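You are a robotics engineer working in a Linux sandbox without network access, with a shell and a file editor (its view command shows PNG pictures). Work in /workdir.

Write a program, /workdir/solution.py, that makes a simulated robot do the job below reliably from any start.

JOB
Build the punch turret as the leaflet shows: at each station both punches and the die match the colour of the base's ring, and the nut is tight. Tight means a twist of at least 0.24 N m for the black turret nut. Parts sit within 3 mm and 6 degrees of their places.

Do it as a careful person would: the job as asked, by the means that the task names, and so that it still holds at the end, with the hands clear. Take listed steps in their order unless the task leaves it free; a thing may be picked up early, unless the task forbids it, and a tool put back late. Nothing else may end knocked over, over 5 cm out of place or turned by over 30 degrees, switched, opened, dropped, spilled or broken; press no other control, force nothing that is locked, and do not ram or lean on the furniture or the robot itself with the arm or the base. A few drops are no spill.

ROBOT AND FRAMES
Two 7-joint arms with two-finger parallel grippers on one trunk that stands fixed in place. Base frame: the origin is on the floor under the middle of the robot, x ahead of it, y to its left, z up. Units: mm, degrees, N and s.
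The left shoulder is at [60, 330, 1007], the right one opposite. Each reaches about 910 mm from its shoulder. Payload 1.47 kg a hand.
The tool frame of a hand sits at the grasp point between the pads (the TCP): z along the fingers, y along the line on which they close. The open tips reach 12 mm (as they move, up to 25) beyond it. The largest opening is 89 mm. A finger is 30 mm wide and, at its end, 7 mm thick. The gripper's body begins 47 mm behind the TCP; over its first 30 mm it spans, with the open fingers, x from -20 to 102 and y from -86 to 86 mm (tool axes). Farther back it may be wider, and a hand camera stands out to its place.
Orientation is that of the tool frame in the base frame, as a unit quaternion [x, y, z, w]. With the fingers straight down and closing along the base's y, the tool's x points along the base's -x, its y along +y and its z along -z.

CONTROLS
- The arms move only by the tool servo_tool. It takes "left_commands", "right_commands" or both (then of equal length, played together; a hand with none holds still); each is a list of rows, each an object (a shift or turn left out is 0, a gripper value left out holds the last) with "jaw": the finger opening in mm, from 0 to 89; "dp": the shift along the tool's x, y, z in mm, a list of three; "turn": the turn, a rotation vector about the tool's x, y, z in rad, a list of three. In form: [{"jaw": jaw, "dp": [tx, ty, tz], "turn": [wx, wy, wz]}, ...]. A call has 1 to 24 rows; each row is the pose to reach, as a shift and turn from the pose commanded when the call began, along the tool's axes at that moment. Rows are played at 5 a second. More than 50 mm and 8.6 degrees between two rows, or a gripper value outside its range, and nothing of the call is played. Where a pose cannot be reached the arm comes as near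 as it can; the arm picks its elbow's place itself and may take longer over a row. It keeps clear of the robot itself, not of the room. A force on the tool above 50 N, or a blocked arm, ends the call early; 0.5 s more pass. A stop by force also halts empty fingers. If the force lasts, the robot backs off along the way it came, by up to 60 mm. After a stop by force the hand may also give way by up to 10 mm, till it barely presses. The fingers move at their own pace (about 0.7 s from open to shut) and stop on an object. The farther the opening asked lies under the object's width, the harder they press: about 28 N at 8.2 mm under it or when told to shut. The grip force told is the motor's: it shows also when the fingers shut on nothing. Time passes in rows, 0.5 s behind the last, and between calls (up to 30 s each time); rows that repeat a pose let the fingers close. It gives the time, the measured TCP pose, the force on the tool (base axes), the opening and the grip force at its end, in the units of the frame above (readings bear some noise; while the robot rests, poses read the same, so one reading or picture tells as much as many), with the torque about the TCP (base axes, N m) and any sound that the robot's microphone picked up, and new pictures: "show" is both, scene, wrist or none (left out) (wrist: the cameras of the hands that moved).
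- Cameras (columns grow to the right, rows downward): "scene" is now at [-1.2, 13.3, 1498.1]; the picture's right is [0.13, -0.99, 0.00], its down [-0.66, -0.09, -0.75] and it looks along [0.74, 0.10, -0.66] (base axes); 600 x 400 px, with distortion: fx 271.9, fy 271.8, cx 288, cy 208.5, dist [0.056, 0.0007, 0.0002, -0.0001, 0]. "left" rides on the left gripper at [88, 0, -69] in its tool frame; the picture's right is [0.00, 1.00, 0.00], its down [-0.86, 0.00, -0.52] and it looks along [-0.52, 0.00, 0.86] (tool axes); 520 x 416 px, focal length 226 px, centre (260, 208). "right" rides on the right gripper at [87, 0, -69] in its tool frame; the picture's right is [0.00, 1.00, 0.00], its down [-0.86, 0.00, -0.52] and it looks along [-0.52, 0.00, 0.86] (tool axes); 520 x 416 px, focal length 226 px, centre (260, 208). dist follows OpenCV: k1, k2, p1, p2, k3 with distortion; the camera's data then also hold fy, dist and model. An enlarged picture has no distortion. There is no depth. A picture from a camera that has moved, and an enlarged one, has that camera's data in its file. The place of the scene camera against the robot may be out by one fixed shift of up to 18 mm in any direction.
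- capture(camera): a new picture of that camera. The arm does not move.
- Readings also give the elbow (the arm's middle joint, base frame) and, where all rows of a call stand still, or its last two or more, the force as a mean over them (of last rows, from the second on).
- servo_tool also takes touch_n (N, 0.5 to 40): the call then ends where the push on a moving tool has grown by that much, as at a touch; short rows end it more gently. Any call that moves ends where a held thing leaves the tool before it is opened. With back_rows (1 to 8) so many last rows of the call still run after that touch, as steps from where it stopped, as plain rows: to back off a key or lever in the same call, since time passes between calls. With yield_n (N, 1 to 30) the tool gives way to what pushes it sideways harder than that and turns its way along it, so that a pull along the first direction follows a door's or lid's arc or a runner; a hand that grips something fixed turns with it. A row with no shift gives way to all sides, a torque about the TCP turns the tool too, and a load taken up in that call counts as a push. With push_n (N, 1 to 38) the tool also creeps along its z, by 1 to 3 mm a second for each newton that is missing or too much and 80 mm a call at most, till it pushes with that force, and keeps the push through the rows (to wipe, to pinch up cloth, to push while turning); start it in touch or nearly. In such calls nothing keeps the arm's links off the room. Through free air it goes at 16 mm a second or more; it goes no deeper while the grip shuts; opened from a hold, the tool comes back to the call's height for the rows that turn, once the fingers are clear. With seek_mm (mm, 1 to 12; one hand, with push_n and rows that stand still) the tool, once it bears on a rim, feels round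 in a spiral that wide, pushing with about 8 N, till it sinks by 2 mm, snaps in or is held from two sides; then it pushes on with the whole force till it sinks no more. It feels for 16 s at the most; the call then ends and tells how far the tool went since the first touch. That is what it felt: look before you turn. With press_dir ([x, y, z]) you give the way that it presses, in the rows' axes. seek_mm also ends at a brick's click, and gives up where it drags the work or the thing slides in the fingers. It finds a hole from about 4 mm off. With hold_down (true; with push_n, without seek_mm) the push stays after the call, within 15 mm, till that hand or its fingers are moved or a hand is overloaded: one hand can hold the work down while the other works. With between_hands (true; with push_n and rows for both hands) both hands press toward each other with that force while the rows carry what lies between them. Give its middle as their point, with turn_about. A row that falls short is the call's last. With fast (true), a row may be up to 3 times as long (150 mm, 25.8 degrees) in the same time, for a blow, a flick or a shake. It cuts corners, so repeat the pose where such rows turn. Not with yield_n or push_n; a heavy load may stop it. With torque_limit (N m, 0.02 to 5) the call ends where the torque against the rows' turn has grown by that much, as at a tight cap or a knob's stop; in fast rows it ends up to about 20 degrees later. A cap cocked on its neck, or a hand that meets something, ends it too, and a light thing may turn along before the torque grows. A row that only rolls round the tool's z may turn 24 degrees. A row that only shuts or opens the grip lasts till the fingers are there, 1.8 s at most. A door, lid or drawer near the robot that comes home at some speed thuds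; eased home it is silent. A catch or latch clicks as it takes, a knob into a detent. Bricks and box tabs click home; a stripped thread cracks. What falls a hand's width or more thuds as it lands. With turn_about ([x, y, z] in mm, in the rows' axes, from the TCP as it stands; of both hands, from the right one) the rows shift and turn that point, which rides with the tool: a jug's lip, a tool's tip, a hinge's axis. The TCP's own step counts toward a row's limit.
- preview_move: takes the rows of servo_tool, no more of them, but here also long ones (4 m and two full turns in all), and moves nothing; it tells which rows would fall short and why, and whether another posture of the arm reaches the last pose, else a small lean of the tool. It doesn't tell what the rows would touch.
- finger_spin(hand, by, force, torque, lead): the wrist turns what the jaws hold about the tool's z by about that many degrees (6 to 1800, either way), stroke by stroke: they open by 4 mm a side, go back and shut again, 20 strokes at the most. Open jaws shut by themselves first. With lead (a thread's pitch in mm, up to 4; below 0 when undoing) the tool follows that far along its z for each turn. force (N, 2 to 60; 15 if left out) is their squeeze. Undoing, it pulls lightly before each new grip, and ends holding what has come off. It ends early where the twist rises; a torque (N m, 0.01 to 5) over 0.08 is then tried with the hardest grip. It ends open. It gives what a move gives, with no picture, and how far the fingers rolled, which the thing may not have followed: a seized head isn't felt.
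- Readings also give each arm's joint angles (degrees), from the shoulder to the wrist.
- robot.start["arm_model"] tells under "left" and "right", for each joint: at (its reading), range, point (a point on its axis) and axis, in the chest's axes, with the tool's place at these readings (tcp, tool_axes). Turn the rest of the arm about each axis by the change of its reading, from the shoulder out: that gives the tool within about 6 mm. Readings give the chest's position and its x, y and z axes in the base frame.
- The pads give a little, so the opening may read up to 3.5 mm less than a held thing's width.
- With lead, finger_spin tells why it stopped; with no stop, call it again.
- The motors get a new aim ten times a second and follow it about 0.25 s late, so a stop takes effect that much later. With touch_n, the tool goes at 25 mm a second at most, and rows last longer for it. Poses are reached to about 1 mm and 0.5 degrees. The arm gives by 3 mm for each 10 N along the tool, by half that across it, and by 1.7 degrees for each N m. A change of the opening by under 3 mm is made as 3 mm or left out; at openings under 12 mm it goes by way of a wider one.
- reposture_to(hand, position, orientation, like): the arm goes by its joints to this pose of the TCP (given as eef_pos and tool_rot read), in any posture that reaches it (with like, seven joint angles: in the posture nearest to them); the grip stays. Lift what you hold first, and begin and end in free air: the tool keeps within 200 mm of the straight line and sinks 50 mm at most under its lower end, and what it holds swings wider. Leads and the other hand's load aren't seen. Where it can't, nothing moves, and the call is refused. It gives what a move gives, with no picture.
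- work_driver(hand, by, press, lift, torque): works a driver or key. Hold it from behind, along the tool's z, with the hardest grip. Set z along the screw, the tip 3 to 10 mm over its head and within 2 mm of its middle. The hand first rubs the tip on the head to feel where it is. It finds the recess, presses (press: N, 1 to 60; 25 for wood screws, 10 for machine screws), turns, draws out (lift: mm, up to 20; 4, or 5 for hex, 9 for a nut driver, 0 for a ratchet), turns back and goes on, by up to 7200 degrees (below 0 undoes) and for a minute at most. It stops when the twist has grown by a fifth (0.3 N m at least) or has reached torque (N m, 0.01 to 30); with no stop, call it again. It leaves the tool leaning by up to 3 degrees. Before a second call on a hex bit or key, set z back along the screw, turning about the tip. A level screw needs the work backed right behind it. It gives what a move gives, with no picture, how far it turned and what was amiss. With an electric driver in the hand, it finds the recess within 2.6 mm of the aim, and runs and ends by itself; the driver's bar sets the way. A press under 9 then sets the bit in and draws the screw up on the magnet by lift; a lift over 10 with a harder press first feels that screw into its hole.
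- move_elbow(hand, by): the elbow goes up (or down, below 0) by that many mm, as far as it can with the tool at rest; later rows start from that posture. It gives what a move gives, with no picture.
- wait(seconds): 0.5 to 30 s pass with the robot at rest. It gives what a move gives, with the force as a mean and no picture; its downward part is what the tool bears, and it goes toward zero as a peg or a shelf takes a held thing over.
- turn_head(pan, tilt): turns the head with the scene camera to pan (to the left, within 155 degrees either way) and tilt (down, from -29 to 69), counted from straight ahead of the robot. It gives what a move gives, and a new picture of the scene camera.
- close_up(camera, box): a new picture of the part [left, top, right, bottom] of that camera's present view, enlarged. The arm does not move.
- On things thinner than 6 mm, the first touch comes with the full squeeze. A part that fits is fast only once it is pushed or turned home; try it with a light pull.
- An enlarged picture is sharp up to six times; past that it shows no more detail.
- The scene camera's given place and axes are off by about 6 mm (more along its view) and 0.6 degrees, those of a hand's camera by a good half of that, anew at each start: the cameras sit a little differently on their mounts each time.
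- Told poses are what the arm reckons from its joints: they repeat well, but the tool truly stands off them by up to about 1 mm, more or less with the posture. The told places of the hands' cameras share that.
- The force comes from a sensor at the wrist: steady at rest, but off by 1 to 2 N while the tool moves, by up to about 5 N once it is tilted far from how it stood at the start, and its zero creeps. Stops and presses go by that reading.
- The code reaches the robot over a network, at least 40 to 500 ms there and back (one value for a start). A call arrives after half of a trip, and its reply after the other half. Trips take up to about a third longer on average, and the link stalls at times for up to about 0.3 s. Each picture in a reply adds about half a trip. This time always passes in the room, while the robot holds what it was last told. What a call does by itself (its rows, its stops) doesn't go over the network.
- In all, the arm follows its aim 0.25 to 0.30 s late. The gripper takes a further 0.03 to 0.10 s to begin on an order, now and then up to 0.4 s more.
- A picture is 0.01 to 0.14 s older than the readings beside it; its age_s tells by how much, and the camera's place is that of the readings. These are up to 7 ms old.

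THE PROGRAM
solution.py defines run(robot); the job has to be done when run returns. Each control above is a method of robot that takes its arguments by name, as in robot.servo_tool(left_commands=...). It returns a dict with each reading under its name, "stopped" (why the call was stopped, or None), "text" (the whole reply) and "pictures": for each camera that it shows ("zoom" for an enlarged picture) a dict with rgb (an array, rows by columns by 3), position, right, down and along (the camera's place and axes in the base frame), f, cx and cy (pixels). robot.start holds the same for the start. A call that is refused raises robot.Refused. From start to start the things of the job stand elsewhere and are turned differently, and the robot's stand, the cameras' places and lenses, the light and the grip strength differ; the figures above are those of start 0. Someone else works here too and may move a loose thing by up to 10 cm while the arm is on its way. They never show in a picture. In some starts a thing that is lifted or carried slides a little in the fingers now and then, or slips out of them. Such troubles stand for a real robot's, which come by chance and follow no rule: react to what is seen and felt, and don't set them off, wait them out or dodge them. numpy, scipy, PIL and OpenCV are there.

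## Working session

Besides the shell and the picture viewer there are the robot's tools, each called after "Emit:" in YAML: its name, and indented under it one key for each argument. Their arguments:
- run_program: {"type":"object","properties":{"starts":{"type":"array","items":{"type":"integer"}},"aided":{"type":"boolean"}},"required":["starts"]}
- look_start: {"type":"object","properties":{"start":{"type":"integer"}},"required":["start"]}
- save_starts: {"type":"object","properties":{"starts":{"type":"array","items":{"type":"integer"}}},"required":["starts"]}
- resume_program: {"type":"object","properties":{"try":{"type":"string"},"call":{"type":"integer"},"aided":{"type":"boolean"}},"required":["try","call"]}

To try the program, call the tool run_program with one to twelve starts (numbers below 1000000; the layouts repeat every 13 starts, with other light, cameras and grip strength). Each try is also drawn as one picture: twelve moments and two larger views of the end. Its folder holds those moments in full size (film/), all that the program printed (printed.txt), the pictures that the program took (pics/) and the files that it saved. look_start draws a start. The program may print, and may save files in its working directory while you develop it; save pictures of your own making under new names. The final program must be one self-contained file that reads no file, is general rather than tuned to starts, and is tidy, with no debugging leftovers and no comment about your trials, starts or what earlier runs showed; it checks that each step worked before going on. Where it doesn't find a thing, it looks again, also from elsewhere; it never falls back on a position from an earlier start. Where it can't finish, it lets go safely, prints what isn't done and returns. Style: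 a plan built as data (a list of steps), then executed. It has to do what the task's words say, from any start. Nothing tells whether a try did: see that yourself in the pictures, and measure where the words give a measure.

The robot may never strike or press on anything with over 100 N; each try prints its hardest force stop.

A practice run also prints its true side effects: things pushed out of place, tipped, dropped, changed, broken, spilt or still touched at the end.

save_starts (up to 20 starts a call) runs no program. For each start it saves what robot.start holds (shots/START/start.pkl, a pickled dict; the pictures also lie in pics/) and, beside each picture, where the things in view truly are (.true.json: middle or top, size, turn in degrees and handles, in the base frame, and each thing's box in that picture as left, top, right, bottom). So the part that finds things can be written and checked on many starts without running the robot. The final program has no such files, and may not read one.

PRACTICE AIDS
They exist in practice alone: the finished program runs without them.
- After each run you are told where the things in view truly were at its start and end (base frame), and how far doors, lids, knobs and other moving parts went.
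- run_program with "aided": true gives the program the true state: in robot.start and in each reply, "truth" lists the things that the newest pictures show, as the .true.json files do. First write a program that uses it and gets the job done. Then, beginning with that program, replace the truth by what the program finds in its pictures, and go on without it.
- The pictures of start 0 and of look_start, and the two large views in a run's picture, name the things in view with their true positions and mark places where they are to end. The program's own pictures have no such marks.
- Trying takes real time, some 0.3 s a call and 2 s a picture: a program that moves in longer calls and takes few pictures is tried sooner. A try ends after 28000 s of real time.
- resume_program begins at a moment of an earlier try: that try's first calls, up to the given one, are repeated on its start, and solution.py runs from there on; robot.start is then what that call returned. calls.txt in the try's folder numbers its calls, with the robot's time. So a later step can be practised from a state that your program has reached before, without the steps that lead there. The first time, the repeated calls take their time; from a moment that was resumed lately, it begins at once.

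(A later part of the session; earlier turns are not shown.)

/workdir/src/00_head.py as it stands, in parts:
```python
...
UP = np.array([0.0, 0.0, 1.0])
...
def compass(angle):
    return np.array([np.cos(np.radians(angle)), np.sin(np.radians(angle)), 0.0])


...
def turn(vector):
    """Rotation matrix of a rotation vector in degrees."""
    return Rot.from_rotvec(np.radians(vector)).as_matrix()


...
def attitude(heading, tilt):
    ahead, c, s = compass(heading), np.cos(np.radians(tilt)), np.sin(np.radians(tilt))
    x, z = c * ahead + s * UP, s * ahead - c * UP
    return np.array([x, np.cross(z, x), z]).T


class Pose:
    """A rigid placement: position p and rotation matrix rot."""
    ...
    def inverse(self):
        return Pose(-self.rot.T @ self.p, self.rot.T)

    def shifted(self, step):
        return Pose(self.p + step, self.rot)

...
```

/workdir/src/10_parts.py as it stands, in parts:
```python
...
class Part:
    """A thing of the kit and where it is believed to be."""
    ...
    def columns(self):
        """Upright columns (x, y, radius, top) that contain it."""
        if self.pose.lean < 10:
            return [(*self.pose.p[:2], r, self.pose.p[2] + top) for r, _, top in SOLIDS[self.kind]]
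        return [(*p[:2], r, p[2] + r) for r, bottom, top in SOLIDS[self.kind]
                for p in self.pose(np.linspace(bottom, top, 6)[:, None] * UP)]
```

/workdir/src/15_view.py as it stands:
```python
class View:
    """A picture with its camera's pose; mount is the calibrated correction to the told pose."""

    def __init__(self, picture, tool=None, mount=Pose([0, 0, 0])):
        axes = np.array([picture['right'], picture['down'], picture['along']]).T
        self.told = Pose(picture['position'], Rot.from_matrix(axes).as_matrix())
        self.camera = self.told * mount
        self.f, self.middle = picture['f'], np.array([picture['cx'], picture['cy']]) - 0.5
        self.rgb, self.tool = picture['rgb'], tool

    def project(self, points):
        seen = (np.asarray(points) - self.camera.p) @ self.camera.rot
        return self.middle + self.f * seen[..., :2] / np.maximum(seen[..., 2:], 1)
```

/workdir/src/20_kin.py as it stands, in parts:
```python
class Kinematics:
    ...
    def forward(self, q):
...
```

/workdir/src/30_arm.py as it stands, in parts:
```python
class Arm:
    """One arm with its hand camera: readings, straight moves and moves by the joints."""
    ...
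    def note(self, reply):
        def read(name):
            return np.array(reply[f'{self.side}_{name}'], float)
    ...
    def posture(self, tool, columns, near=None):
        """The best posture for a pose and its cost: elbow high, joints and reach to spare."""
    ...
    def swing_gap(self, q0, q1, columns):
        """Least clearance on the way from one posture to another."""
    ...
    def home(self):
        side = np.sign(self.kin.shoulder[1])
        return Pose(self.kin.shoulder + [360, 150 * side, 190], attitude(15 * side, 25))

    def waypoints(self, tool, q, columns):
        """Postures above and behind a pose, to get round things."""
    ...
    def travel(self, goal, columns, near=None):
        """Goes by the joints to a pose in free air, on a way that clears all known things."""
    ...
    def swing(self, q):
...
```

```bash
cd /workdir && cat src/20_kin.py src/25_shape.py src/30_arm.py
```

```text
class Kinematics:
    """Forward and closed-form inverse kinematics of one arm; joint 7 is the free parameter."""

    def __init__(self, start, side):
        model = start['arm_model'][side]
        chest = np.array(start['chest position'], float)
        self.at = np.radians(model['at'])
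        self.low, self.high = np.radians(model['range']).T
        self.points = np.array(model['point']) + chest
        self.axes = unit(np.array(model['axis'], float))
        self.tcp = np.array(model['tcp']) + chest
        self.tool = Rot.from_matrix(np.array(model['tool_axes']).T).as_matrix()
        tcp, _, points, axes = self.forward(np.zeros(7))
        self.shoulder = points[0]
        self.sense = np.sign(axes[0, 2])
        self.upper = (points[3] - points[0])[[0, 2]]
        self.fore = (points[5] - points[3])[[0, 2]]
        self.hand = (tcp - points[5])[[0, 2]]

    def forward(self, q):
        rot, shift, points, axes = np.eye(3), np.zeros(3), [], []
        turns = Rot.from_rotvec(self.axes * (q - self.at)[:, None]).as_matrix()
        for point, axis, turn in zip(self.points, self.axes, turns):
            points.append(rot @ point + shift)
            axes.append(rot @ axis)
            shift = shift + rot @ (point - turn @ point)
            rot = rot @ turn
        return rot @ self.tcp + shift, rot @ self.tool, np.array(points), np.array(axes)

    def postures(self, p, rot):
        """All postures (rad) for a pose, with their elbows, wrists and spare reach."""
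        roll = np.tile(np.radians(np.arange(-170, 171, 2.5)), 2)
        branch = np.repeat([1, -1], len(roll) // 2)
        z = rot[:, 2]
        x6 = -np.cos(roll)[:, None] * rot[:, 0] + np.sin(roll)[:, None] * rot[:, 1]
        y6 = np.cross(z, x6)
        wrist = p - self.hand[1] * z - self.hand[0] * x6
        span = np.linalg.norm(wrist - self.shoulder, axis=1)
        d = (wrist - self.shoulder) / span[:, None]
        a, b = np.hypot(*self.upper), np.hypot(*self.fore)
        bend = (span ** 2 - a * a - b * b) / (2 * a * b)
        q4 = np.arccos(np.clip(bend, -1, 1)) + np.arctan2(*self.upper) - np.arctan2(*self.fore)
        c4, s4 = np.cos(q4), np.sin(q4)
        chord = np.arctan2(self.upper[0] + c4 * self.fore[0] + s4 * self.fore[1],
                           self.upper[1] - s4 * self.fore[0] + c4 * self.fore[1])
        cone = q4 - chord
        along = (y6 * d).sum(1)
        e1 = unit(y6 - along[:, None] * d)
        k = -along / (np.tan(cone) * np.sqrt(1 - along ** 2) + 1e-9)
        side = k[:, None] * e1 + (branch * np.sqrt(np.clip(1 - k * k, 0, 1)))[:, None] * np.cross(d, e1)
        z3 = np.cos(chord)[:, None] * d - np.sin(chord)[:, None] * side
        x3 = np.sin(chord)[:, None] * d + np.cos(chord)[:, None] * side
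        y3 = np.cross(z3, x3)
        z4 = c4[:, None] * z3 + s4[:, None] * x3
        x4 = np.cross(y3, z4)
        q5 = np.arctan2(-(y6 * x4).sum(1), (y6 * y3).sum(1))
        q6 = np.arctan2(np.cross(y6, z4) @ z, z4 @ z)
        elbow = self.shoulder + self.upper[0] * x3 + self.upper[1] * z3
        found = []
        for s in (1, -1):
            q = np.stack([self.sense * np.arctan2(s * z3[:, 1], s * z3[:, 0]),
                          s * np.arccos(np.clip(z3[:, 2], -1, 1)),
                          self.sense * np.arctan2(s * y3[:, 2], -s * x3[:, 2]),
                          q4, self.sense * q5, q6, self.sense * roll], 1)
            good = (abs(bend) < 1) & (abs(k) < 1) & ((q > self.low) & (q < self.high)).all(1)
            found.append((q[good], elbow[good], wrist[good], (a + b - span)[good]))
        return [np.concatenate(column) for column in zip(*found)]
PAD_MIDDLE = np.array([0.0, 0.0, 4.5])


def hand_blocks(jaw):
    """The gripper as tapered blocks in the tool frame: (middle, half size) at either end."""
    gap = jaw / 2
    tip = np.sqrt(55 ** 2 - (gap - 8) ** 2) - 30
    finger = [((0, gap + 3.5, tip - 2), (15, 3.5, 0), (0, gap + 3.5, tip - 40), (15, 3.5, 0)),
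              ((0, gap + 3.5, tip), (12, 3.5, 0), (0, gap + 3.5, tip - 2), (14, 3.5, 0)),
              ((0, gap + 11, tip - 10), (9, 4, 0), (0, gap + 11, tip - 42), (9, 4, 0)),
              ((0, gap + 12, tip - 42), (15, 8, 0), (0, 22, -60), (15, 8, 0)),
              ((0, gap + 15, tip - 48), (8, 0, 9), (0, min(gap + 53, 86), tip - 72 - gap / 4), (8, 0, 9))]
    body = [((0, 0, -47), (21, 48, 0), (0, 0, -160), (38, 48, 0)),
            ((0, 0, -160), (40, 48, 0), (0, 0, -200), (42, 48, 0)),
            ((-46, 0, -85), (11, 18, 0), (-46, 0, -122), (11, 18, 0)),
            ((86, 0, -72), (15, 14, 0), (97, 0, -94), (15, 14, 0)),
            ((80, 0, -97), (0, 5, 6), (35, 0, -125), (0, 5, 6))]
    finger = np.array(finger, float)
    mirror = np.array([[1, -1, 1], [1, 1, 1]] * 2)
    return np.concatenate([finger, finger * mirror, np.array(body, float)])


@lru_cache(maxsize=None)
def hand_points(jaw):
    """Points on the gripper's surface, for clearance checks."""
    points = []
    for start, start_half, end, end_half in hand_blocks(jaw):
        pitch = 5 if start[2] > -45 else 9
        for t in np.linspace(0, 1, int(np.linalg.norm(end - start) / pitch) + 2):
            half = start_half + (end_half - start_half) * t
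            ticks = [np.linspace(-1, 1, int(2 * h / pitch) + 2) if h else [0.0] for h in half]
            grid = np.stack(np.meshgrid(*ticks), -1).reshape(-1, 3)
            if 0 < t < 1:
                grid = grid[abs(grid).max(1) == 1]
            points.append(start + (end - start) * t + grid * half)
    return np.vstack(points)


def gaps(points, columns):
    """Distance of each point from the nearest upright column (x, y, radius, top)."""
    out = np.hypot(points[:, None, 0] - columns[:, 0], points[:, None, 1] - columns[:, 1]) - columns[:, 2]
    over = points[:, None, 2] - columns[:, 3]
    return np.where((out > 0) & (over > 0), np.hypot(out, over), np.maximum(out, over)).min(1)


def link_gaps(tool, elbows, wrists, columns):
    """Clearance of forearm and wrist, for each of several postures."""
    knuckle = tool([0, 0, -235])
    balls = [wrists + (elbows - wrists) * t for t in (0, 0.15, 0.3, 0.5, 0.75, 1)] + [(wrists + knuckle) / 2]
    return gaps(np.vstack(balls), columns).reshape(len(balls), -1).min(0) - 60
class Arm:
    """One arm with its hand camera: readings, straight moves and moves by the joints."""

    def __init__(self, robot, side):
        self.robot, self.side = robot, side
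        self.kin = Kinematics(robot.start, side)
        self.mount = Pose([0, 0, 0])
        self.load = None
        self.grasp = None
        self.note(robot.start)
        self.aim = self.pose
        picture = robot.start['pictures'][side]
        self.lens = self.pose.inverse() * View(picture).camera
        self.optics = picture['f'], np.array([picture['cx'], picture['cy']]), np.array(picture['rgb'].shape[1::-1])

    def note(self, reply):
        def read(name):
            return np.array(reply[f'{self.side}_{name}'], float)
        self.pose = Pose(read('eef_pos'), Rot.from_quat(read('tool_rot')).as_matrix())
        self.joints = np.radians(read('joint angles'))
        self.force, self.torque = read('contact_force'), read('ft_torque')
        self.width, self.squeeze = float(read('gripper_width')), float(read('grasp_force'))
        self.stopped = reply['stopped']
        self.text = reply['text']

    def rest(self, seconds=0.5):
        self.note(self.robot.wait(seconds=seconds))

    def move(self, goal, jaw=None, step=30.0, **options):
        """Straight move of the commanded pose; tells whether it ran to its end."""
        while True:
            change = self.aim.inverse() * goal
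            spin = turn_of(change.rot)
            count = max(1, int(np.ceil(max(np.linalg.norm(change.p) / step, np.linalg.norm(spin) / 6))))
            shares = np.arange(1, min(count, 24) + 1) / count
            rows = [{'dp': list(change.p * s), 'turn': list(np.radians(spin) * s)} for s in shares]
            if jaw is not None:
                rows[0]['jaw'] = float(jaw)
            self.note(self.robot.servo_tool(**{self.side + '_commands': rows}, **options))
            self.aim = self.aim * Pose(change.p * shares[-1], turn(spin * shares[-1]))
            if self.stopped:
                self.aim = self.pose
                return False
            if count <= 24:
                return True

    def set_jaw(self, jaw):
        self.move(self.aim, jaw=jaw)

    def settle(self, goal, point=PAD_MIDDLE, within=0.4, tries=5):
        """Corrects the command until a point of the tool stands where the goal has it."""
        for attempt in range(tries):
            miss, twist = goal(point) - self.pose(point), turn_of(goal.rot @ self.pose.rot.T)
            if np.linalg.norm(miss * [1, 1, 0.5]) < within and np.linalg.norm(twist) < 0.6:
                return
            gain = 1.0 if np.linalg.norm(miss) > 2 else 0.6
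            rot = turn(twist * gain * (np.linalg.norm(twist) > 0.4)) @ self.aim.rot
            self.move(Pose(self.aim(point) + gain * miss - rot @ point, rot))

    def posture(self, tool, columns, near=None):
        """The best posture for a pose and its cost: elbow high, joints and reach to spare."""
        q, elbow, wrist, spare = self.kin.postures(tool.p, tool.rot)
        if not len(q):
            return None, np.inf
        to_limit = np.minimum(q - self.kin.low, self.kin.high - q).min(1)
        room = link_gaps(tool, elbow, wrist, columns)
        cost = (np.clip(1260 - elbow[:, 2], 0, None) / 60 + 0.5 * abs(q[:, 2]) + 0.3 * abs(q[:, 4])
                + 8 * np.clip(0.35 - to_limit, 0, 1) + np.clip(35 - spare, 0, None) / 8
                + 4 * np.clip(0.25 - abs(q[:, 5]), 0, 1) + np.clip(45 - room, 0, None) / 8)
        if near is not None:
            cost = cost + 1.5 * np.linalg.norm(q - near, axis=1)
        cost[(room < 8) | (elbow[:, 2] < self.kin.shoulder[2] + 70)] = np.inf
        best = np.argmin(cost)
        return (q[best], cost[best]) if np.isfinite(cost[best]) else (None, np.inf)

    def body(self):
        """Points of the gripper and of what it carries."""
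        points = hand_points(int(self.width) + 1)[::3]
        return np.vstack([points, self.grasp(self.load.hull())]) if self.load else points

    def swing_gap(self, q0, q1, columns):
        """Least clearance on the way from one posture to another."""
        body, least, path = self.body(), np.inf, []
        for t in np.linspace(0, 1, int(abs(q1 - q0).max() / 0.06) + 3):
            p, rot, joints, _ = self.kin.forward(q0 + (q1 - q0) * t)
            tool = Pose(p, rot)
            path.append(p)
            least = min(least, gaps(tool(body), columns).min(),
                        link_gaps(tool, joints[3:4], joints[5:6], columns)[0] + 10)
        path = np.array(path)
        straight = path[0] + (path[-1] - path[0]) * np.linspace(0, 1, len(path))[:, None]
        strays = np.linalg.norm(path - straight, axis=1).max() > 170
        sinks = path[:, 2].min() < min(path[0, 2], path[-1, 2]) - 40
        return -np.inf if strays or sinks else least

    def home(self):
        side = np.sign(self.kin.shoulder[1])
        return Pose(self.kin.shoulder + [360, 150 * side, 190], attitude(15 * side, 25))

    def waypoints(self, tool, q, columns):
        """Postures above and behind a pose, to get round things."""
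        back = unit((self.kin.shoulder - tool.p) * [1, 1, 0])
        found = [[]]
        for rise, retreat in ((50, 20), (110, 50), (170, 100)):
            via, _ = self.posture(tool.shifted(rise * UP + retreat * back), columns, near=q)
            if via is not None:
                found.append([via])
        return found

    def travel(self, goal, columns, near=None):
        """Goes by the joints to a pose in free air, on a way that clears all known things."""
        q, _ = self.posture(goal, columns, near=near)
        if q is None:
            raise Setback(f'the {self.side} arm cannot reach {goal.p.round()}')
        need = min(25, min(self.swing_gap(k, k, columns) for k in (self.joints, q)) - 3)
        ahead = Pose(self.kin.shoulder * [1, 0.6, 1] + [400, 0, 230], attitude(0, 30))
        middles = [[], [self.posture(ahead, columns)[0]]]
        ways = [[self.joints] + a + m + b + [q] for a, m, b in
                product(self.waypoints(self.pose, self.joints, columns), middles, self.waypoints(goal, q, columns))]
        ways.sort(key=lambda way: sum(np.linalg.norm(b - a) + 1 for a, b in zip(way, way[1:])))
        for way in ways:
            if all(self.swing_gap(a, b, columns) >= need for a, b in zip(way, way[1:])):
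                for via in way[1:]:
                    self.swing(via)
                return
        raise Setback(f'no clear way for the {self.side} arm to {goal.p.round()}')

    def swing(self, q):
        p, rot, _, _ = self.kin.forward(q)
        try:
            self.note(self.robot.reposture_to(hand=self.side, position=list(p), like=list(np.degrees(q)),
                                              orientation=list(Rot.from_matrix(rot).as_quat())))
        except self.robot.Refused as refusal:
            raise Setback(f'the {self.side} arm refused a move: {refusal}')
        self.aim = self.pose if self.stopped else Pose(p, rot)
        if self.stopped:
            raise Setback(f'the {self.side} arm was stopped: {self.stopped}')

    def look(self, point=None, radius=None):
        """A picture of the hand camera, enlarged round a point if one is given."""
        if point is None:
            return View(self.robot.capture(camera=self.side)['pictures'][self.side], self.pose, self.mount)
        seen = (self.pose * self.lens * self.mount).inverse()(point)
        f, middle, size = self.optics
        half = np.clip(f * radius / seen[2], 35, size[1] / 2) * np.array([size[0] / size[1], 1])
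        centre = np.clip(middle + f * seen[:2] / seen[2], half, size - half)
        box = [int(round(v)) for v in (*(centre - half), *(centre + half))]
        return View(self.robot.close_up(camera=self.side, box=box)['pictures']['zoom'], self.pose, self.mount)
```

```bash
cd /workdir && cat dev/aided_job.py; cat dev/showlog.py; cat runs/007_start0/printed.txt | tail -40; cat runs/007_start0/calls.txt
```

```text
NAMES={'turret base':'base','silver die table':'die table','blue punch guide':'guide','brass turret spacer':'spacer'}
def truth(robot):
    out=[]
    for t in robot.capture(camera='scene')['truth']:
        n=t['name']; k,c=(NAMES[n],None) if n in NAMES else ('nut',None) if 'nut' in n else (n.split(' ',1)[1],n.split()[0])
        out.append((k,c,Pose([*t['centre'][:2],t['foot_top_z'][0]],turn(UP*(t['yaw']+90))),t))
    return out
def pad_low(tilt):
    return 16*np.cos(np.radians(tilt))+11*np.sin(np.radians(tilt))+4
def grip_pose(kind,foot,heading,tilt):
    how=HANDLING[kind]; rot=attitude(heading,tilt)
    return Pose(foot+UP*(how.low+pad_low(tilt))-compass(heading)*how.ahead[tilt]-rot@PAD_MIDDLE,rot)
class Job:
    def __init__(s,robot):
        s.robot=robot; s.arms={h:Arm(robot,h) for h in('left','right')}; s.log=[]; s.parts=[]; s.bench=890; s.fixed=[]
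    def columns(s,skip=()):
        return np.array([(1400,0,1000,s.bench)]+s.fixed+[c for p in s.parts if p not in skip for c in p.columns()])
    def shot(s,tag,arm,point,rad,part=None,**kw):
        v=arm.look(point,rad); s.log.append(dict(tag=tag,side=arm.side,pic=dict(rgb=v.rgb),told=(v.told.p,v.told.rot),f=v.f,middle=v.middle,tool=(arm.pose.p,arm.pose.rot),width=arm.width,
            parts=[(p.kind,p.colour,p.pose.p,p.pose.rot,p.fitted) for p in s.parts],idx=s.parts.index(part) if part else None,grasp=(arm.grasp.p,arm.grasp.rot) if arm.load else None,load=s.parts.index(arm.load) if arm.load else None))
    def st(s,a,tag): print('  ',tag,a.pose.p.round(1),np.degrees(a.joints).round().astype(int),'F',a.force,'T',a.torque,'w',a.width,(a.stopped or '')[:60],[l for l in a.text.split('\n') if 'sound' in l or 'heard' in l or 'reach' in l])
    def choose(s,arm,kind,foot,tilt,lift,jaw,cols,headings,near=None):
        out=[]
        for h in headings:
            tool=grip_pose(kind,foot,h,tilt)
            q,c=arm.posture(tool,cols,near)
            if q is None: continue
            q2,c2=arm.posture(tool.shifted(UP*lift),cols,near)
            if q2 is None: continue
            g=gaps(tool(hand_points(jaw)),cols[1:]).min()
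            out.append((max(c,c2)+.7*max(0,12-g)+.1*max(0,25-g)+2*max(0,4-g),h,g,q))
        return min(out,key=lambda o:o[0]) if out else (np.inf,)
    def refresh(s,part):
        T=[t for t in truth(s.robot) if t[0]==part.kind and t[1]==part.colour]
        if T:
            t=min(T,key=lambda t:np.linalg.norm(t[2].p-part.pose.p)); part.pose=t[2]; return t[3]
    def square(s):
        a=s.arms['left']; b=s.base; d=wrap(b.pose.yaw,90); R=attitude(d-90,60); cols=s.columns()
        def at(p,h): R=attitude(h,60); return Pose(p+UP*106-compass(h)*5-R@PAD_MIDDLE,R)
        g=at(b.pose.p,d-90); a.set_jaw(45); a.travel(g.shifted(-compass(d-90)*60+UP*20),cols); s.shot('base',a,b.pose([0,0,28]),85,b)
        a.move(g,touch_n=8); a.settle(g); a.set_jaw(0); s.st(a,'post')
        f0=a.force[2]
        for i in range(6):
            miss=11-(f0-a.force[2])
            if abs(miss)<1.5: break
            a.move(a.aim.shifted(UP*miss*.25)); s.st(a,'pull')
        to=b.pose.p-[np.clip(b.pose.p[0]-560,0,45),0,0]; g2=at(to,-93)
        a.move(g2*g.inverse()*a.aim,step=4); s.st(a,'slid'); a.move(Pose([*a.aim.p[:2],g.p[2]],a.aim.rot)); s.st(a,'eased'); a.set_jaw(45)
        a.move(a.aim.shifted(-compass(-93)*60+UP*20)); print(s.refresh(b),to)
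    def fit(s,kind,side,k=None):
        a=s.arms[side]; o=s.arms['left' if side=='right' else 'right']; how=HANDLING[kind]; b=s.base
        if np.linalg.norm(o.pose.p-o.home().p)>10: o.travel(o.home(),s.columns())
        s.refresh(b); yaw=wrap(b.pose.yaw,90)
        spot=b.pose.p+(compass(yaw+45+90*k)*47 if k is not None else 0); colour=s.colours[k] if k is not None else None
        C=[p for p in s.parts if p.kind==kind and p.colour==colour and not p.fitted]; part=min(C,key=lambda p:p.pose.p[1]); s.refresh(part)
        cols=s.columns(skip=[part]); jaw=int(how.width+8); seat=spot+UP*(how.seat+how.drop); rise=how.entry-how.seat+5; opts=[]
        for tilt in how.ahead:
            c2=cols if k is not None else np.array([c for c in cols if not(c[2]<19 and np.hypot(*(c[:2]-spot[:2]))<3)])
            if kind=='die': c2=np.array([c for c in cols if c[2]!=68 or c[3]<960])
            if kind=='upper punch': c2=np.array([c for c in cols if c[2]!=68])
            if kind in('die table','guide'):
                for h in range(-90,91,5):
                    P=s.choose(a,kind,part.pose.p,tilt,how.lift,jaw+8,cols,[h]); Q=s.choose(a,kind,seat,tilt,rise,jaw,c2,[h+wrap(yaw-part.pose.yaw,90)+j*90 for j in(-1,0,1)]); opts.append((P[0]+Q[0],tilt,P,Q))
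            else:
                Q=s.choose(a,kind,seat,tilt,rise,jaw,c2,range(-150,151,5)); P=s.choose(a,kind,part.pose.p,tilt,how.lift,jaw+8,cols,range(-120,121,10),near=None); opts.append((P[0]+Q[0],tilt,P,Q))
        c,tilt,P,Q=min(opts,key=lambda o:o[0]); print(part,side,k,'tilt',tilt,'pick',np.round(P[:3],1),np.degrees(P[3]).round(),'place',np.round(Q[:3],1),np.degrees(Q[3]).round())
        g=grip_pose(kind,part.pose.p,P[1],tilt); a.set_jaw(jaw+8) if abs(a.width-jaw-8)>3 else 0
        a.travel(g.shifted(UP*55-compass(P[1])*35),s.columns(),near=P[3]); mid=part.pose(UP*part.height*.7); rad=85 if kind in('die table','guide') else 45
        s.shot('pick',a,mid,rad,part); s.refresh(part); g=grip_pose(kind,part.pose.p,P[1],tilt)
        a.move(g.shifted(UP*28)); a.move(g,touch_n=6); a.settle(g,within=.8); s.st(a,'at'); s.shot('at',a,mid,rad-15,part); a.set_jaw(0); s.st(a,'grip')
        a.load=part; a.grasp=a.pose.inverse()*part.pose
        a.move(a.aim.shifted(UP*how.lift),step=12); s.st(a,'lifted'); s.shot('held',a,(a.pose*a.grasp)(UP*part.height*.7),rad-15,part)
        rot=turn(UP*(Q[1]-P[1]))@part.pose.rot
        def tool(z): return Pose(spot+UP*z,rot)*a.grasp.inverse()
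        out=compass(yaw+45+90*k) if k is not None else -compass(Q[1])
        a.travel(tool(how.entry+30).shifted(out*45),s.columns(skip=[part]),near=Q[3]); s.st(a,'staged')
        s.shot('target',a,spot+UP*how.entry,35,part); s.shot('wide',a,b.pose.p+UP*min(how.entry,191),85,part); s.shot('held',a,(a.pose*a.grasp)(UP*part.height*.7),rad-15,part)
        a.move(tool(how.entry+12)); a.move(tool(how.entry+3)); a.settle(tool(how.entry+3),a.grasp.p); s.st(a,'hover'); s.shot('hover',a,(a.pose*a.grasp)(UP*part.height*.7),rad-15,part)
        end=how.seat+how.drop-(3 if not how.drop else 0)
        for i in range(4):
            z=(a.pose*a.grasp).p[2]-s.bench
            ok=a.move(a.aim.shifted(UP*(end-z)),touch_n=6,step=4); s.st(a,f'down {(a.pose*a.grasp).p[2]-s.bench:.1f} of {end}')
            if ok or (a.pose*a.grasp).p[2]-s.bench<end+4.5: break
        part.pose=a.pose*a.grasp; part.fitted=True; a.set_jaw(jaw); a.load=None; s.st(a,'open')
        a.move(a.aim.shifted(UP*12-compass(Q[1])*12)); a.move(a.aim.shifted(UP*25-compass(Q[1])*40)); t=s.refresh(part); print('   truth',t and (t['centre'],t['foot_top_z'],t['tilt'],t['yaw']),spot.round(1))
        if not t: part.pose=Pose(spot+UP*how.seat,rot)
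        s.shot('done',a,part.pose(UP*part.height*.7),rad,part)
def run(robot):
    np.set_printoptions(suppress=True,linewidth=200); j=Job(robot)
    try:
        j.fixed=[(650,0,300,1110)]
        for a in j.arms.values(): a.travel(a.home(),j.columns())
        j.parts=[Part(k,c,p) for k,c,p,t in truth(robot)]; j.base=j.parts[0]; sp=[p for p in j.parts if p.kind=='spacer'][0]
        if not any(p.kind=='nut' for p in j.parts): j.parts.append(Part('nut',None,Pose(sp.pose([0,80,0]))))
        j.fixed=[(*p.pose.p[:2],30,940) for p in j.parts if p.kind=='upper punch']
        v=View(robot.close_up(camera='scene',box=[200,130,400,263])['pictures']['zoom']); j.colours=[]
        r=j.arms['right']; b=j.base.pose; r.travel(Pose(b.p+[-110,-40,270],attitude(20,35)),j.columns()); v=r.look(b([0,0,28]),90)
        for k in range(4):
            U=v.project([b.p+compass(wrap(b.yaw,90)+45+90*k)*47+compass(t)*r_+UP*28 for t in range(0,360,10) for r_ in(14,17,20)]).astype(int); c=v.rgb[U[:,1],U[:,0]].astype(int); d=c[:,0]-c[:,1]; j.colours.append('red' if (d>35).sum()>(d<-25).sum() else 'green')
        print(j.colours); r.travel(r.home(),j.columns())
        j.square()
        for kind in HANDLING:
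            if kind in('lower punch','die','upper punch'):
                for k in((3,1,2,0) if kind!='upper punch' else (0,3,1,2)): j.fit(kind,'left' if k==0 and kind!='upper punch' else 'right',k)
            else: j.fit(kind,'left')
            if kind=='nut':
                a=j.arms['left']; j.refresh(j.base); top=j.base.pose.p+UP*(207+24.5); g=Pose(top,attitude(bearing(top-a.kin.shoulder),0)); a.set_jaw(60)
                a.travel(g.shifted(UP*15-compass(bearing(top-a.kin.shoulder))*55),j.columns()); j.shot('nut',a,j.base.pose(UP*222),30); a.move(g); a.settle(g); j.st(a,'nut'); j.shot('nut',a,j.base.pose(UP*222),30)
                for i in range(4):
                    r=robot.finger_spin(hand='left',by=720,force=20,torque=.35); a.note(r); print(r['text'].split('head pan')[1], r['text'][:200]); j.st(a,'spin'); j.shot('nut',a,j.base.pose(UP*222),30)
                a.aim=a.pose; a.set_jaw(60); a.move(a.aim.shifted(UP*15-compass(bearing(top-a.kin.shoulder))*55))
        for a in j.arms.values(): a.travel(a.home(),j.columns())
    finally:
        import pickle; pickle.dump(j.log,open('log.pkl','wb'))
import sys,pickle,cv2,numpy as np
L=pickle.load(open(sys.argv[1],'rb')); cols=int(sys.argv[2]); sc=float(sys.argv[3]); idx=[int(i) for i in sys.argv[4:]] or range(len(L))
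ims=[]
for i in idx:
    im=cv2.resize(L[i]['pic']['rgb'][...,::-1],(int(520*sc),int(416*sc)),interpolation=cv2.INTER_AREA).copy(); cv2.putText(im,f"{i} {L[i]['tag']}",(4,14),0,0.5,(0,255,255),1); ims.append(im)
while len(ims)%cols: ims.append(np.zeros_like(ims[0]))
cv2.imwrite('dev/a.png',np.vstack([np.hstack(ims[i:i+cols]) for i in range(0,len(ims),cols)]))
['red', 'green', 'red', 'green']
   post [601.8 120.3 997.8] [  -6   19    9  104   62   71 -117] F [-1.1 -0.8  0.3] T [0.16 0.   0.19] w 19.9  []
   pull [601.7 120.2 997.8] [  -6   19    9  104   62   71 -117] F [-0.2 -0.4 -6.9] T [ 0.09 -0.08  0.05] w 19.9  []
   pull [601.8 120.2 997.9] [  -6   19    9  104   62   71 -117] F [ -0.2   0.4 -12.6] T [ 0.18 -0.08  0.06] w 19.9  []
   pull [601.7 120.1 997.9] [  -6   19    9  104   62   71 -117] F [  0.4   1.  -14. ] T [ 0.24 -0.1   0.12] w 19.9  []
   pull [601.7 120.1 997.9] [  -6   19    9  104   62   71 -117] F [ -0.9   1.9 -11.9] T [ 0.29 -0.04 -0.03] w 19.9  []
   slid [562.7 119.6 998.7] [  -7   13   10  111   62   73 -120] F [  5.7  -0.4 -12.3] T [ 0.33 -0.09  0.06] w 19.9  []
   eased [562.9 119.5 998.5] [  -7   13   10  111   62   73 -120] F [ 4.9 -0.7 -3.4] T [0.34 0.08 0.21] w 19.9  []
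{'name': 'turret base', 'centre': [563.0, 110.0, 998.0], 'size': [152.0, 152.0, 216.0], 'yaw': -93.0, 'tilt': 0, 'foot_top_z': [890.0, 1106.0]} [560. 111. 890.]
green lower punch right 3 tilt 60 pick [ 1.  0. 19.] [ 33.  11.   6. 140.  58. -41. -30.] place [  3.2 115.   13.4] [  23.   46.   -8.   68.   65.   87. -115.]
Traceback (most recent call last):
  File "solution.py", line 518, in run
    for k in((3,1,2,0) if kind!='upper punch' else (0,3,1,2)): j.fit(kind,'left' if k==0 and kind!='upper punch' else 'right',k)
                                                               ~~~~~^^^^^^^^^^^^^^^^^^^^^^^^^^^^^^^^^^^^^^^^^^^^^^^^^^^^^^^^^^^^
  File "solution.py", line 482, in fit
    a.travel(g.shifted(UP*55-compass(P[1])*35),s.columns(),near=P[3]); mid=part.pose(UP*part.height*.7); rad=85 if kind in('die table','guide') else 45
    ~~~~~~~~^^^^^^^^^^^^^^^^^^^^^^^^^^^^^^^^^^^^^^^^^^^^^^^^^^^^^^^^^
  File "solution.py", line 392, in travel
    raise Setback(f'no clear way for the {self.side} arm to {goal.p.round()}')
<run_path>.Setback: no clear way for the right arm to [ 538. -152. 1015.]
1 3.5 s reposture_to
2 6.9 s reposture_to
3 7.0 s capture
4 7.2 s close_up
5 9.0 s reposture_to
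6 9.1 s close_up
7 10.9 s reposture_to
8 12.2 s servo_tool
9 15.2 s reposture_to
10 15.3 s close_up
11 18.6 s servo_tool
12 19.4 s servo_tool
13 20.3 s servo_tool
14 21.2 s servo_tool
15 22.0 s servo_tool
16 22.9 s servo_tool
17 24.1 s servo_tool
18 25.0 s servo_tool
19 25.8 s servo_tool
20 26.7 s servo_tool
21 27.5 s servo_tool
22 30.4 s servo_tool
23 31.2 s servo_tool
24 33.1 s servo_tool
25 34.4 s servo_tool
26 34.5 s capture
27 37.6 s reposture_to
28 37.8 s capture
29 37.9 s capture
30 39.7 s servo_tool
```

```bash
cd /workdir && cat > dev/off.py <<'EOF'
# offline helpers
import pickle,json,glob,numpy as np,sys
np.set_printoptions(suppress=True,linewidth=200,precision=2)
def load(*files):
    g={}
    exec(''.join(open(f).read()+'\n\n' for f in files),g); return g
BASE=['src/00_head.py','src/10_parts.py','src/15_view.py','src/20_kin.py','src/25_shape.py','src/30_arm.py']
def start(n): return pickle.load(open(f'shots/{n}/start.pkl','rb'))
EOF
ls shots/0 shots/0/*; cat > dev/t1.py <<'EOF'
import sys; sys.path.insert(0,'dev')
from off import *
globals().update(load(*BASE,'dev/aided_job.py'))
class R: pass
r=R(); r.start=start(0)
a=Arm(r,'right')
L=pickle.load(open('runs/007_start0/log.pkl','rb'))
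parts=[Part(k,c,Pose(p,R_)) for k,c,p,R_,f in L[0]['parts']]
for p in parts: print(p,p.pose.p)
parts[0].pose=Pose([563,110,890])
cols=np.array([(1400,0,1000,890)]+[(*p.pose.p[:2],30,940) for p in parts if p.kind=='upper punch']+[c for p in parts for c in p.columns()])
qh,_=a.posture(a.home(),cols); print(np.degrees(qh))
a.joints=qh; a.pose=a.home(); a.width=35
goal=Pose([538,-152,1015],attitude(0,60)); q,c=a.posture(goal,cols,near=np.radians([33,11,6,140,58,-41,-30])); print(np.degrees(q),c)
print(a.swing_gap(q,q,cols),a.swing_gap(qh,qh,cols))
for w in a.waypoints(goal,q,cols):
    way=[qh]+w+[q]
    print([np.degrees(x).round() for x in w],[a.swing_gap(x,y,cols) for x,y in zip(way,way[1:])])
    for x,y in zip(way,way[1:]):
        print(np.array([a.kin.forward(x+(y-x)*t)[0] for t in np.linspace(0,1,7)]).round().tolist())
EOF
python3 dev/t1.py
```

```text
shots/0/start.pkl

shots/0:
pics
start.pkl

shots/0/pics:
000_left.json
000_left.png
000_left.true.json
000_right.json
000_right.png
000_right.true.json
000_scene.json
000_scene.png
000_scene.true.json
base [602. 111. 890.]
die table [546. 345. 900.]
guide [715. 328. 900.]
spacer [845. 275. 900.]
green lower punch [596. -91. 898.]
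green die [522. -80. 898.]
green upper punch [ 680. -103.  898.]
red lower punch [ 578. -213.  898.]
red die [ 504. -202.  898.]
red upper punch [ 662. -225.  898.]
green lower punch [ 587. -152.  898.]
green die [ 513. -141.  898.]
green upper punch [ 671. -164.  898.]
red lower punch [ 569. -275.  898.]
red die [ 495. -264.  898.]
red upper punch [ 654. -287.  898.]
nut [853.36 354.56 900.  ]
[-23.76 -33.18  -0.79 117.99   3.79  70.53 -10.  ]
[-29.4   -1.58  73.47 139.2   77.75 -37.05 -47.5 ] 3.5752261894922177
31.811328875308813 289.4554987035229
[] [np.float64(21.83820699671141)]
[[420.0, -480.0, 1197.0], [518.0, -388.0, 1181.0], [580.0, -299.0, 1156.0], [610.0, -227.0, 1125.0], [611.0, -180.0, 1089.0], [586.0, -155.0, 1050.0], [538.0, -152.0, 1015.0]]
[array([-12., -13.,  54., 133., 104., -29., -72.])] [-inf, np.float64(31.811328875308813)]
[[420.0, -480.0, 1197.0], [512.0, -377.0, 1207.0], [566.0, -284.0, 1214.0], [592.0, -217.0, 1209.0], [595.0, -177.0, 1182.0], [572.0, -159.0, 1131.0], [519.0, -159.0, 1065.0]]
[[519.0, -159.0, 1065.0], [523.0, -161.0, 1054.0], [527.0, -162.0, 1044.0], [531.0, -162.0, 1035.0], [534.0, -160.0, 1027.0], [536.0, -157.0, 1020.0], [538.0, -152.0, 1015.0]]
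[array([ 15., -17.,  27., 125., 122., -36., -98.])] [-inf, np.float64(31.811328875308813)]
[[420.0, -480.0, 1197.0], [513.0, -373.0, 1235.0], [563.0, -286.0, 1277.0], [584.0, -232.0, 1296.0], [584.0, -204.0, 1275.0], [557.0, -186.0, 1213.0], [491.0, -169.0, 1125.0]]
[[491.0, -169.0, 1125.0], [503.0, -174.0, 1107.0], [514.0, -175.0, 1088.0], [523.0, -174.0, 1069.0], [530.0, -170.0, 1050.0], [536.0, -162.0, 1032.0], [538.0, -152.0, 1015.0]]
[array([  29.,  -24.,   14.,  120.,  132.,  -46., -112.])] [-inf, np.float64(31.811328875308813)]
[[420.0, -480.0, 1197.0], [513.0, -371.0, 1262.0], [552.0, -291.0, 1333.0], [561.0, -253.0, 1371.0], [553.0, -237.0, 1353.0], [521.0, -218.0, 1282.0], [444.0, -187.0, 1185.0]]
[[444.0, -187.0, 1185.0], [466.0, -189.0, 1166.0], [488.0, -187.0, 1143.0], [508.0, -183.0, 1114.0], [523.0, -176.0, 1082.0], [534.0, -166.0, 1047.0], [538.0, -152.0, 1015.0]]
```

```bash
cd /workdir && python3 - <<'EOF'
s=open('src/30_arm.py').read()
s=s.replace("""        straight = path[0] + (path[-1] - path[0]) * np.linspace(0, 1, len(path))[:, None]
        strays = np.linalg.norm(path - straight, axis=1).max() > 170
""","""        straight = np.linspace(path[0], path[-1], 30)
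        strays = np.linalg.norm(path[:, None] - straight, axis=2).min(1).max() > 180
""")
s=s.replace("""        for way in ways:
            if all(self.swing_gap(a, b, columns) >= need for a, b in zip(way, way[1:])):
                for via in way[1:]:
                    self.swing(via)
                return
""","""        gap = lru_cache(maxsize=None)(lambda a, b: self.swing_gap(np.array(a), np.array(b), columns))
        for margin, way in product((need, min(need, 12)), ways):
            if all(gap(tuple(a), tuple(b)) >= margin for a, b in zip(way, way[1:])):
                for via in way[1:]:
                    self.swing(via)
                return
""")
open('src/30_arm.py','w').write(s)
EOF
python3 dev/t1.py | tail -12 | grep -v '^\[\[[0-9]'; cat src/00_head.py src/10_parts.py src/15_view.py src/20_kin.py src/25_shape.py src/30_arm.py dev/aided_job.py > solution.py
```

```text
31.811328875308813 289.4554987035229
[] [np.float64(21.83820699671141)]
[array([-12., -13.,  54., 133., 104., -29., -72.])] [np.float64(72.1933018093757), np.float64(31.811328875308813)]
[array([ 15., -17.,  27., 125., 122., -36., -98.])] [-inf, np.float64(31.811328875308813)]
[array([  29.,  -24.,   14.,  120.,  132.,  -46., -112.])] [-inf, np.float64(31.811328875308813)]
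```

Emit:
run_program:
  starts: [0]
  aided: true

```text
start 0: the program crashed; ended at 47 s after 35 calls; force stops 0; side effects: tt lower2 is still touched; picture: runs/008_start0/film.png
truly, at the start (base frame, mm): turret base middle [602.0, 111.0, 998.0], turned -90.0 degrees; silver die table middle [546.0, 345.0, 924.0], turned -96.0 degrees; blue punch guide middle [715.0, 328.0, 918.0], turned -96.0 degrees; brass turret spacer middle [845.0, 275.0, 921.0], turned -96.0 degrees; green lower punch middle [596.0, -91.0, 943.0], turned -98.0 degrees; green die middle [522.0, -80.0, 909.0], turned -98.0 degrees; green upper punch middle [680.0, -103.0, 945.0], turned -98.0 degrees; red lower punch middle [578.0, -213.0, 943.0], turned -98.0 degrees; red die middle [504.0, -202.0, 909.0], turned -98.0 degrees; red upper punch middle [662.0, -225.0, 945.0], turned -98.0 degrees; green lower punch middle [587.0, -152.0, 943.0], turned -98.0 degrees; green die middle [513.0, -141.0, 909.0], turned -98.0 degrees; green upper punch middle [671.0, -164.0, 945.0], turned -98.0 degrees; red lower punch middle [569.0, -275.0, 943.0], turned -98.0 degrees; red die middle [495.0, -264.0, 909.0], turned -98.0 degrees; red upper punch middle [654.0, -287.0, 945.0], turned -98.0 degrees
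truly, at the end (base frame, mm): turret base middle [562.0, 110.0, 998.0], turned -93.0 degrees; silver die table middle [546.0, 345.0, 924.0], turned -96.0 degrees; blue punch guide middle [715.0, 328.0, 918.0], turned -96.0 degrees; brass turret spacer middle [845.0, 275.0, 921.0], turned -96.0 degrees; green lower punch middle [596.0, -91.0, 943.0], turned -98.0 degrees; green die middle [522.0, -80.0, 909.0], turned -98.0 degrees; green upper punch middle [680.0, -103.0, 945.0], turned -98.0 degrees; red lower punch middle [578.0, -213.0, 943.0], turned -98.0 degrees; red die middle [504.0, -202.0, 909.0], turned -98.0 degrees; red upper punch middle [662.0, -225.0, 945.0], turned -98.0 degrees; green lower punch middle [569.0, -158.0, 1038.0], turned -98.0 degrees; green die middle [513.0, -141.0, 909.0], turned -98.0 degrees; green upper punch middle [671.0, -164.0, 945.0], turned -98.0 degrees; red lower punch middle [569.0, -275.0, 943.0], turned -98.0 degrees; red die middle [495.0, -264.0, 909.0], turned -98.0 degrees; red upper punch middle [654.0, -287.0, 945.0], turned -98.0 degrees
.8] T [0.27 0.13 0.04] w 19.9  []
{'name': 'turret base', 'centre': [562.0, 110.0, 998.0], 'size': [152.0, 152.0, 216.0], 'yaw': -93.0, 'tilt': 0, 'foot_top_z': [890.0, 1106.0]} [560. 111. 890.]
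green lower punch right 3 tilt 60 pick [ 1.  0. 19.] [ 33.  11.   6. 140.  58. -41. -30.] place [  3.1 115.   13.4] [  22.   45.   -7.   68.   64.   87. -115.]
   at [ 573.  -151.9  959.9] [-19  23  63 136  61 -55 -45] F [ 0.   0.1 -0.1] T [-0.01 -0.01 -0.01] w 35.7  []
   grip [ 572.9 -151.9  959.8] [-19  23  63 136  61 -55 -45] F [-0.1  0.1  0.1] T [-0.02  0.   -0.02] w 18.9  []
   lifted [ 573.6 -151.9 1004.6] [-24  14  68 133  72 -47 -53] F [-0.1  0.2 -1.9] T [-0.01 -0.01 -0.02] w 18.9  []
Traceback (most recent call last):
  File "solution.py", line 398, in swing
    self.note(self.robot.reposture_to(hand=self.side, position=list(p), like=list(np.degrees(q)),
              ~~~~~~~~~~~~~~~~~~~~~~~^^^^^^^^^^^^^^^^^^^^^^^^^^^^^^^^^^^^^^^^^^^^^^^^^^^^^^^^^^^^
Refused: it found no way there; nothing moved

During handling of the above exception, another exception occurred:

Traceback (most recent call last):
  File "solution.py", line 519, in run
    for k in((3,1,2,0) if kind!='upper punch' else (0,3,1,2)): j.fit(kind,'left' if k==0 and kind!='upper punch' else 'right',k)
                                                               ~~~~~^^^^^^^^^^^^^^^^^^^^^^^^^^^^^^^^^^^^^^^^^^^^^^^^^^^^^^^^^^^^
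  File "solution.py", line 491, in fit
    a.travel(tool(how.entry+30).shifted(out*45),s.columns(skip=[part]),near=Q[3]); s.st(a,'staged')
    ~~~~~~~~^^^^^^^^^^^^^^^^^^^^^^^^^^^^^^^^^^^^^^^^^^^^^^^^^^^^^^^^^^^^^^^^^^^^^
  File "solution.py", line 391, in travel
    self.swing(via)
    ~~~~~~~~~~^^^^^
  File "solution.py", line 401, in swing
    raise Setback(f'the {self.side} arm refused a move: {refusal}')
<run_path>.Setback: the right arm refused a move: it found no way there; nothing moved
```

```bash
cd /workdir && cat runs/008_start0/calls.txt | tail -14; cat > dev/t2.py <<'EOF'
import sys; sys.path.insert(0,'dev')
from off import *
globals().update(load(*BASE,'dev/aided_job.py'))
class R: pass
r=R(); r.start=start(0)
a=Arm(r,'right')
L=pickle.load(open('runs/008_start0/log.pkl','rb'))
e=L[-1]
parts=[Part(k,c,Pose(p,R_)) for k,c,p,R_,f in e['parts']]
part=parts[e['load']]
cols=np.array([(1400,0,1000,890)]+[(*p.pose.p[:2],30,940) for p in parts if p.kind=='upper punch']+[c for p in parts if p is not part for c in p.columns()])
a.joints=np.radians([-24,14,68,133,72,-47,-53]); a.pose=Pose(*e['tool']); a.width=18.9; a.load=part; a.grasp=Pose(*e['grasp'])
b=parts[0]; yaw=-3; k=3; spot=b.pose.p+compass(yaw+45+90*k)*47
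rot=turn(UP*115)@part.pose.rot
goal=(Pose(spot+UP*58,rot)*a.grasp.inverse()).shifted(compass(yaw+45+90*k)*45)
def sw(q):
    P=np.array([a.kin.forward(a.joints+(q-a.joints)*t)[0] for t in np.linspace(0,1,11)]); S=np.linspace(P[0],P[-1],11)
    print(np.degrees(q).round(),P.round().tolist(),np.linalg.norm(P-S,axis=1).max()); a.joints=q
a.swing=sw
a.travel(goal,cols,near=np.radians([22,45,-7,68,64,87,-115]))
EOF
python3 dev/t2.py
```

```text
21 31.7 s capture
22 31.9 s capture
23 34.4 s servo_tool
24 37.4 s reposture_to
25 38.8 s reposture_to
26 38.9 s close_up
27 39.1 s capture
28 40.3 s servo_tool
29 42.1 s servo_tool
30 42.2 s close_up
31 43.5 s servo_tool
32 45.0 s servo_tool
33 45.1 s close_up
34 46.7 s reposture_to
[-37.  -9.  76. 130.  97. -27. -68.] [[574.0, -155.0, 1002.0], [572.0, -158.0, 1009.0], [571.0, -161.0, 1016.0], [569.0, -163.0, 1022.0], [567.0, -164.0, 1028.0], [565.0, -165.0, 1033.0], [563.0, -165.0, 1038.0], [561.0, -164.0, 1043.0], [559.0, -163.0, 1047.0], [557.0, -161.0, 1051.0], [555.0, -158.0, 1055.0]] 9.518474499624421
[  14.   49.   -0.   55.   58.   93. -108.] [[555.0, -158.0, 1055.0], [594.0, -106.0, 1081.0], [627.0, -65.0, 1111.0], [655.0, -35.0, 1137.0], [678.0, -15.0, 1155.0], [693.0, -1.0, 1160.0], [700.0, 10.0, 1150.0], [698.0, 19.0, 1128.0], [685.0, 26.0, 1095.0], [662.0, 30.0, 1054.0], [629.0, 29.0, 1010.0]] 174.66825058827052
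```

```bash
cd /workdir && cat > dev/x1.py <<'EOF'
def run(robot):
    np.set_printoptions(suppress=True,linewidth=200,precision=1)
    import pickle
    st=robot.start; print(list(st.keys()))
    robot.start=dict(pickle.load(open('/workdir/shots/0/start.pkl','rb')),**{k:v for k,v in st.items() if k not in('pictures','arm_model')})
    a=Arm(robot,'right'); q0=a.joints.copy(); print(np.degrees(q0),a.pose.p)
    q=np.radians([14,49,0,55,58,93,-108])
    for s in (1,.9,.8,.7,.6,.5,.33):
        k=q0+(q-q0)*s
        P=np.array([a.kin.forward(q0+(k-q0)*t)[0] for t in np.linspace(0,1,21)]); S=np.linspace(P[0],P[-1],21)
        try:
            a.swing(k); print(s,'ok',np.linalg.norm(P-S,axis=1).max(),np.degrees(a.joints),np.degrees(k)); break
        except Setback as e: print(s,e,np.linalg.norm(P-S,axis=1).max())
    try: a.swing(q); print('ok',np.degrees(a.joints)); print(a.text)
    except Setback as e: print(e)
EOF
cat src/00_head.py src/10_parts.py src/15_view.py src/20_kin.py src/25_shape.py src/30_arm.py dev/x1.py > solution.py
```

```text
(no output)
```

Emit:
resume_program:
  try: "runs/008_start0"
  call: 34
  aided: true

```text
start 0: the program ran to its end; ended at 48 s after 8 calls; force stops 0; side effects: tt lower2 is still touched; picture: runs/009_start0/film.png
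truly, at the start (base frame, mm): turret base middle [602.0, 111.0, 998.0], turned -90.0 degrees; silver die table middle [546.0, 345.0, 924.0], turned -96.0 degrees; blue punch guide middle [715.0, 328.0, 918.0], turned -96.0 degrees; brass turret spacer middle [845.0, 275.0, 921.0], turned -96.0 degrees; green lower punch middle [596.0, -91.0, 943.0], turned -98.0 degrees; green die middle [522.0, -80.0, 909.0], turned -98.0 degrees; green upper punch middle [680.0, -103.0, 945.0], turned -98.0 degrees; red lower punch middle [578.0, -213.0, 943.0], turned -98.0 degrees; red die middle [504.0, -202.0, 909.0], turned -98.0 degrees; red upper punch middle [662.0, -225.0, 945.0], turned -98.0 degrees; green lower punch middle [587.0, -152.0, 943.0], turned -98.0 degrees; green die middle [513.0, -141.0, 909.0], turned -98.0 degrees; green upper punch middle [671.0, -164.0, 945.0], turned -98.0 degrees; red lower punch middle [569.0, -275.0, 943.0], turned -98.0 degrees; red die middle [495.0, -264.0, 909.0], turned -98.0 degrees; red upper punch middle [654.0, -287.0, 945.0], turned -98.0 degrees
truly, at the end (base frame, mm): turret base middle [562.0, 110.0, 998.0], turned -93.0 degrees; silver die table middle [546.0, 345.0, 924.0], turned -96.0 degrees; blue punch guide middle [715.0, 328.0, 918.0], turned -96.0 degrees; brass turret spacer middle [845.0, 275.0, 921.0], turned -96.0 degrees; green lower punch middle [596.0, -91.0, 943.0], turned -98.0 degrees; green die middle [522.0, -80.0, 909.0], turned -98.0 degrees; green upper punch middle [680.0, -103.0, 945.0], turned -98.0 degrees; red lower punch middle [578.0, -213.0, 943.0], turned -98.0 degrees; red die middle [504.0, -202.0, 909.0], turned -98.0 degrees; red upper punch middle [662.0, -225.0, 945.0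], turned -98.0 degrees; green lower punch middle [569.0, -158.0, 1037.0], turned -98.0 degrees; green die middle [513.0, -141.0, 909.0], turned -98.0 degrees; green upper punch middle [671.0, -164.0, 945.0], turned -98.0 degrees; red lower punch middle [569.0, -275.0, 943.0], turned -98.0 degrees; red die middle [495.0, -264.0, 909.0], turned -98.0 degrees; red upper punch middle [654.0, -287.0, 945.0], turned -98.0 degrees
['stopped', 'text', 'time', 'left_eef_pos', 'left_tool_rot', 'left_contact_force', 'left_ft_torque', 'left_gripper_width', 'left_grasp_force', 'left_joint angles', 'left_elbow', 'right_eef_pos', 'right_tool_rot', 'right_contact_force', 'right_ft_torque', 'right_gripper_width', 'right_grasp_force', 'right_joint angles', 'right_elbow', 'chest position', 'chest axes', 'head pan, tilt', 'truth', 'pictures', 'arm_model']
[-33.8  -8.   73.  129.8  95.7 -28.3 -67.3] [ 554.8 -158.4 1054.8]
1 the right arm refused a move: it found no way there; nothing moved 169.57717065941048
0.9 the right arm refused a move: it found no way there; nothing moved 137.76771329495233
0.8 the right arm refused a move: it found no way there; nothing moved 107.40343791944356
0.7 the right arm refused a move: it found no way there; nothing moved 80.16298147920371
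0.6 the right arm refused a move: it found no way there; nothing moved 57.058144995436976
0.5 the right arm refused a move: it found no way there; nothing moved 38.59519064924795
0.33 the right arm refused a move: it found no way there; nothing moved 16.66461822883094
the right arm refused a move: it found no way there; nothing moved
```

```bash
cd /workdir && cat > dev/x1.py <<'EOF'
def run(robot):
    np.set_printoptions(suppress=True,linewidth=200,precision=1)
    a=Arm(robot,'right'); q0=a.joints.copy(); print(np.degrees(q0),a.pose.p)
    q=np.radians([14,49,0,55,58,93,-108])
    def tr(tag,k,like=True):
        p,rot,_,_=a.kin.forward(k)
        try:
            kw=dict(like=list(np.degrees(k))) if like else {}
            r=robot.reposture_to(hand='right',position=list(p),orientation=list(Rot.from_matrix(rot).as_quat()),**kw); a.note(r); print(tag,'ok',np.degrees(k),np.degrees(a.joints),r['time']); return True
        except robot.Refused as e: print(tag,e,np.degrees(k)); return False
    for s in (0,.05,.1,.15,.2,.25,.3,.35,.4,.45,.5,.6,.7,.8,.9,1):
        tr(s,q0+(q-q0)*s)
    print(a.text)
    tr('nolike',q,False)
EOF
cat src/00_head.py src/10_parts.py src/15_view.py src/20_kin.py src/25_shape.py src/30_arm.py dev/x1.py > solution.py
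```

```text
(no output)
```

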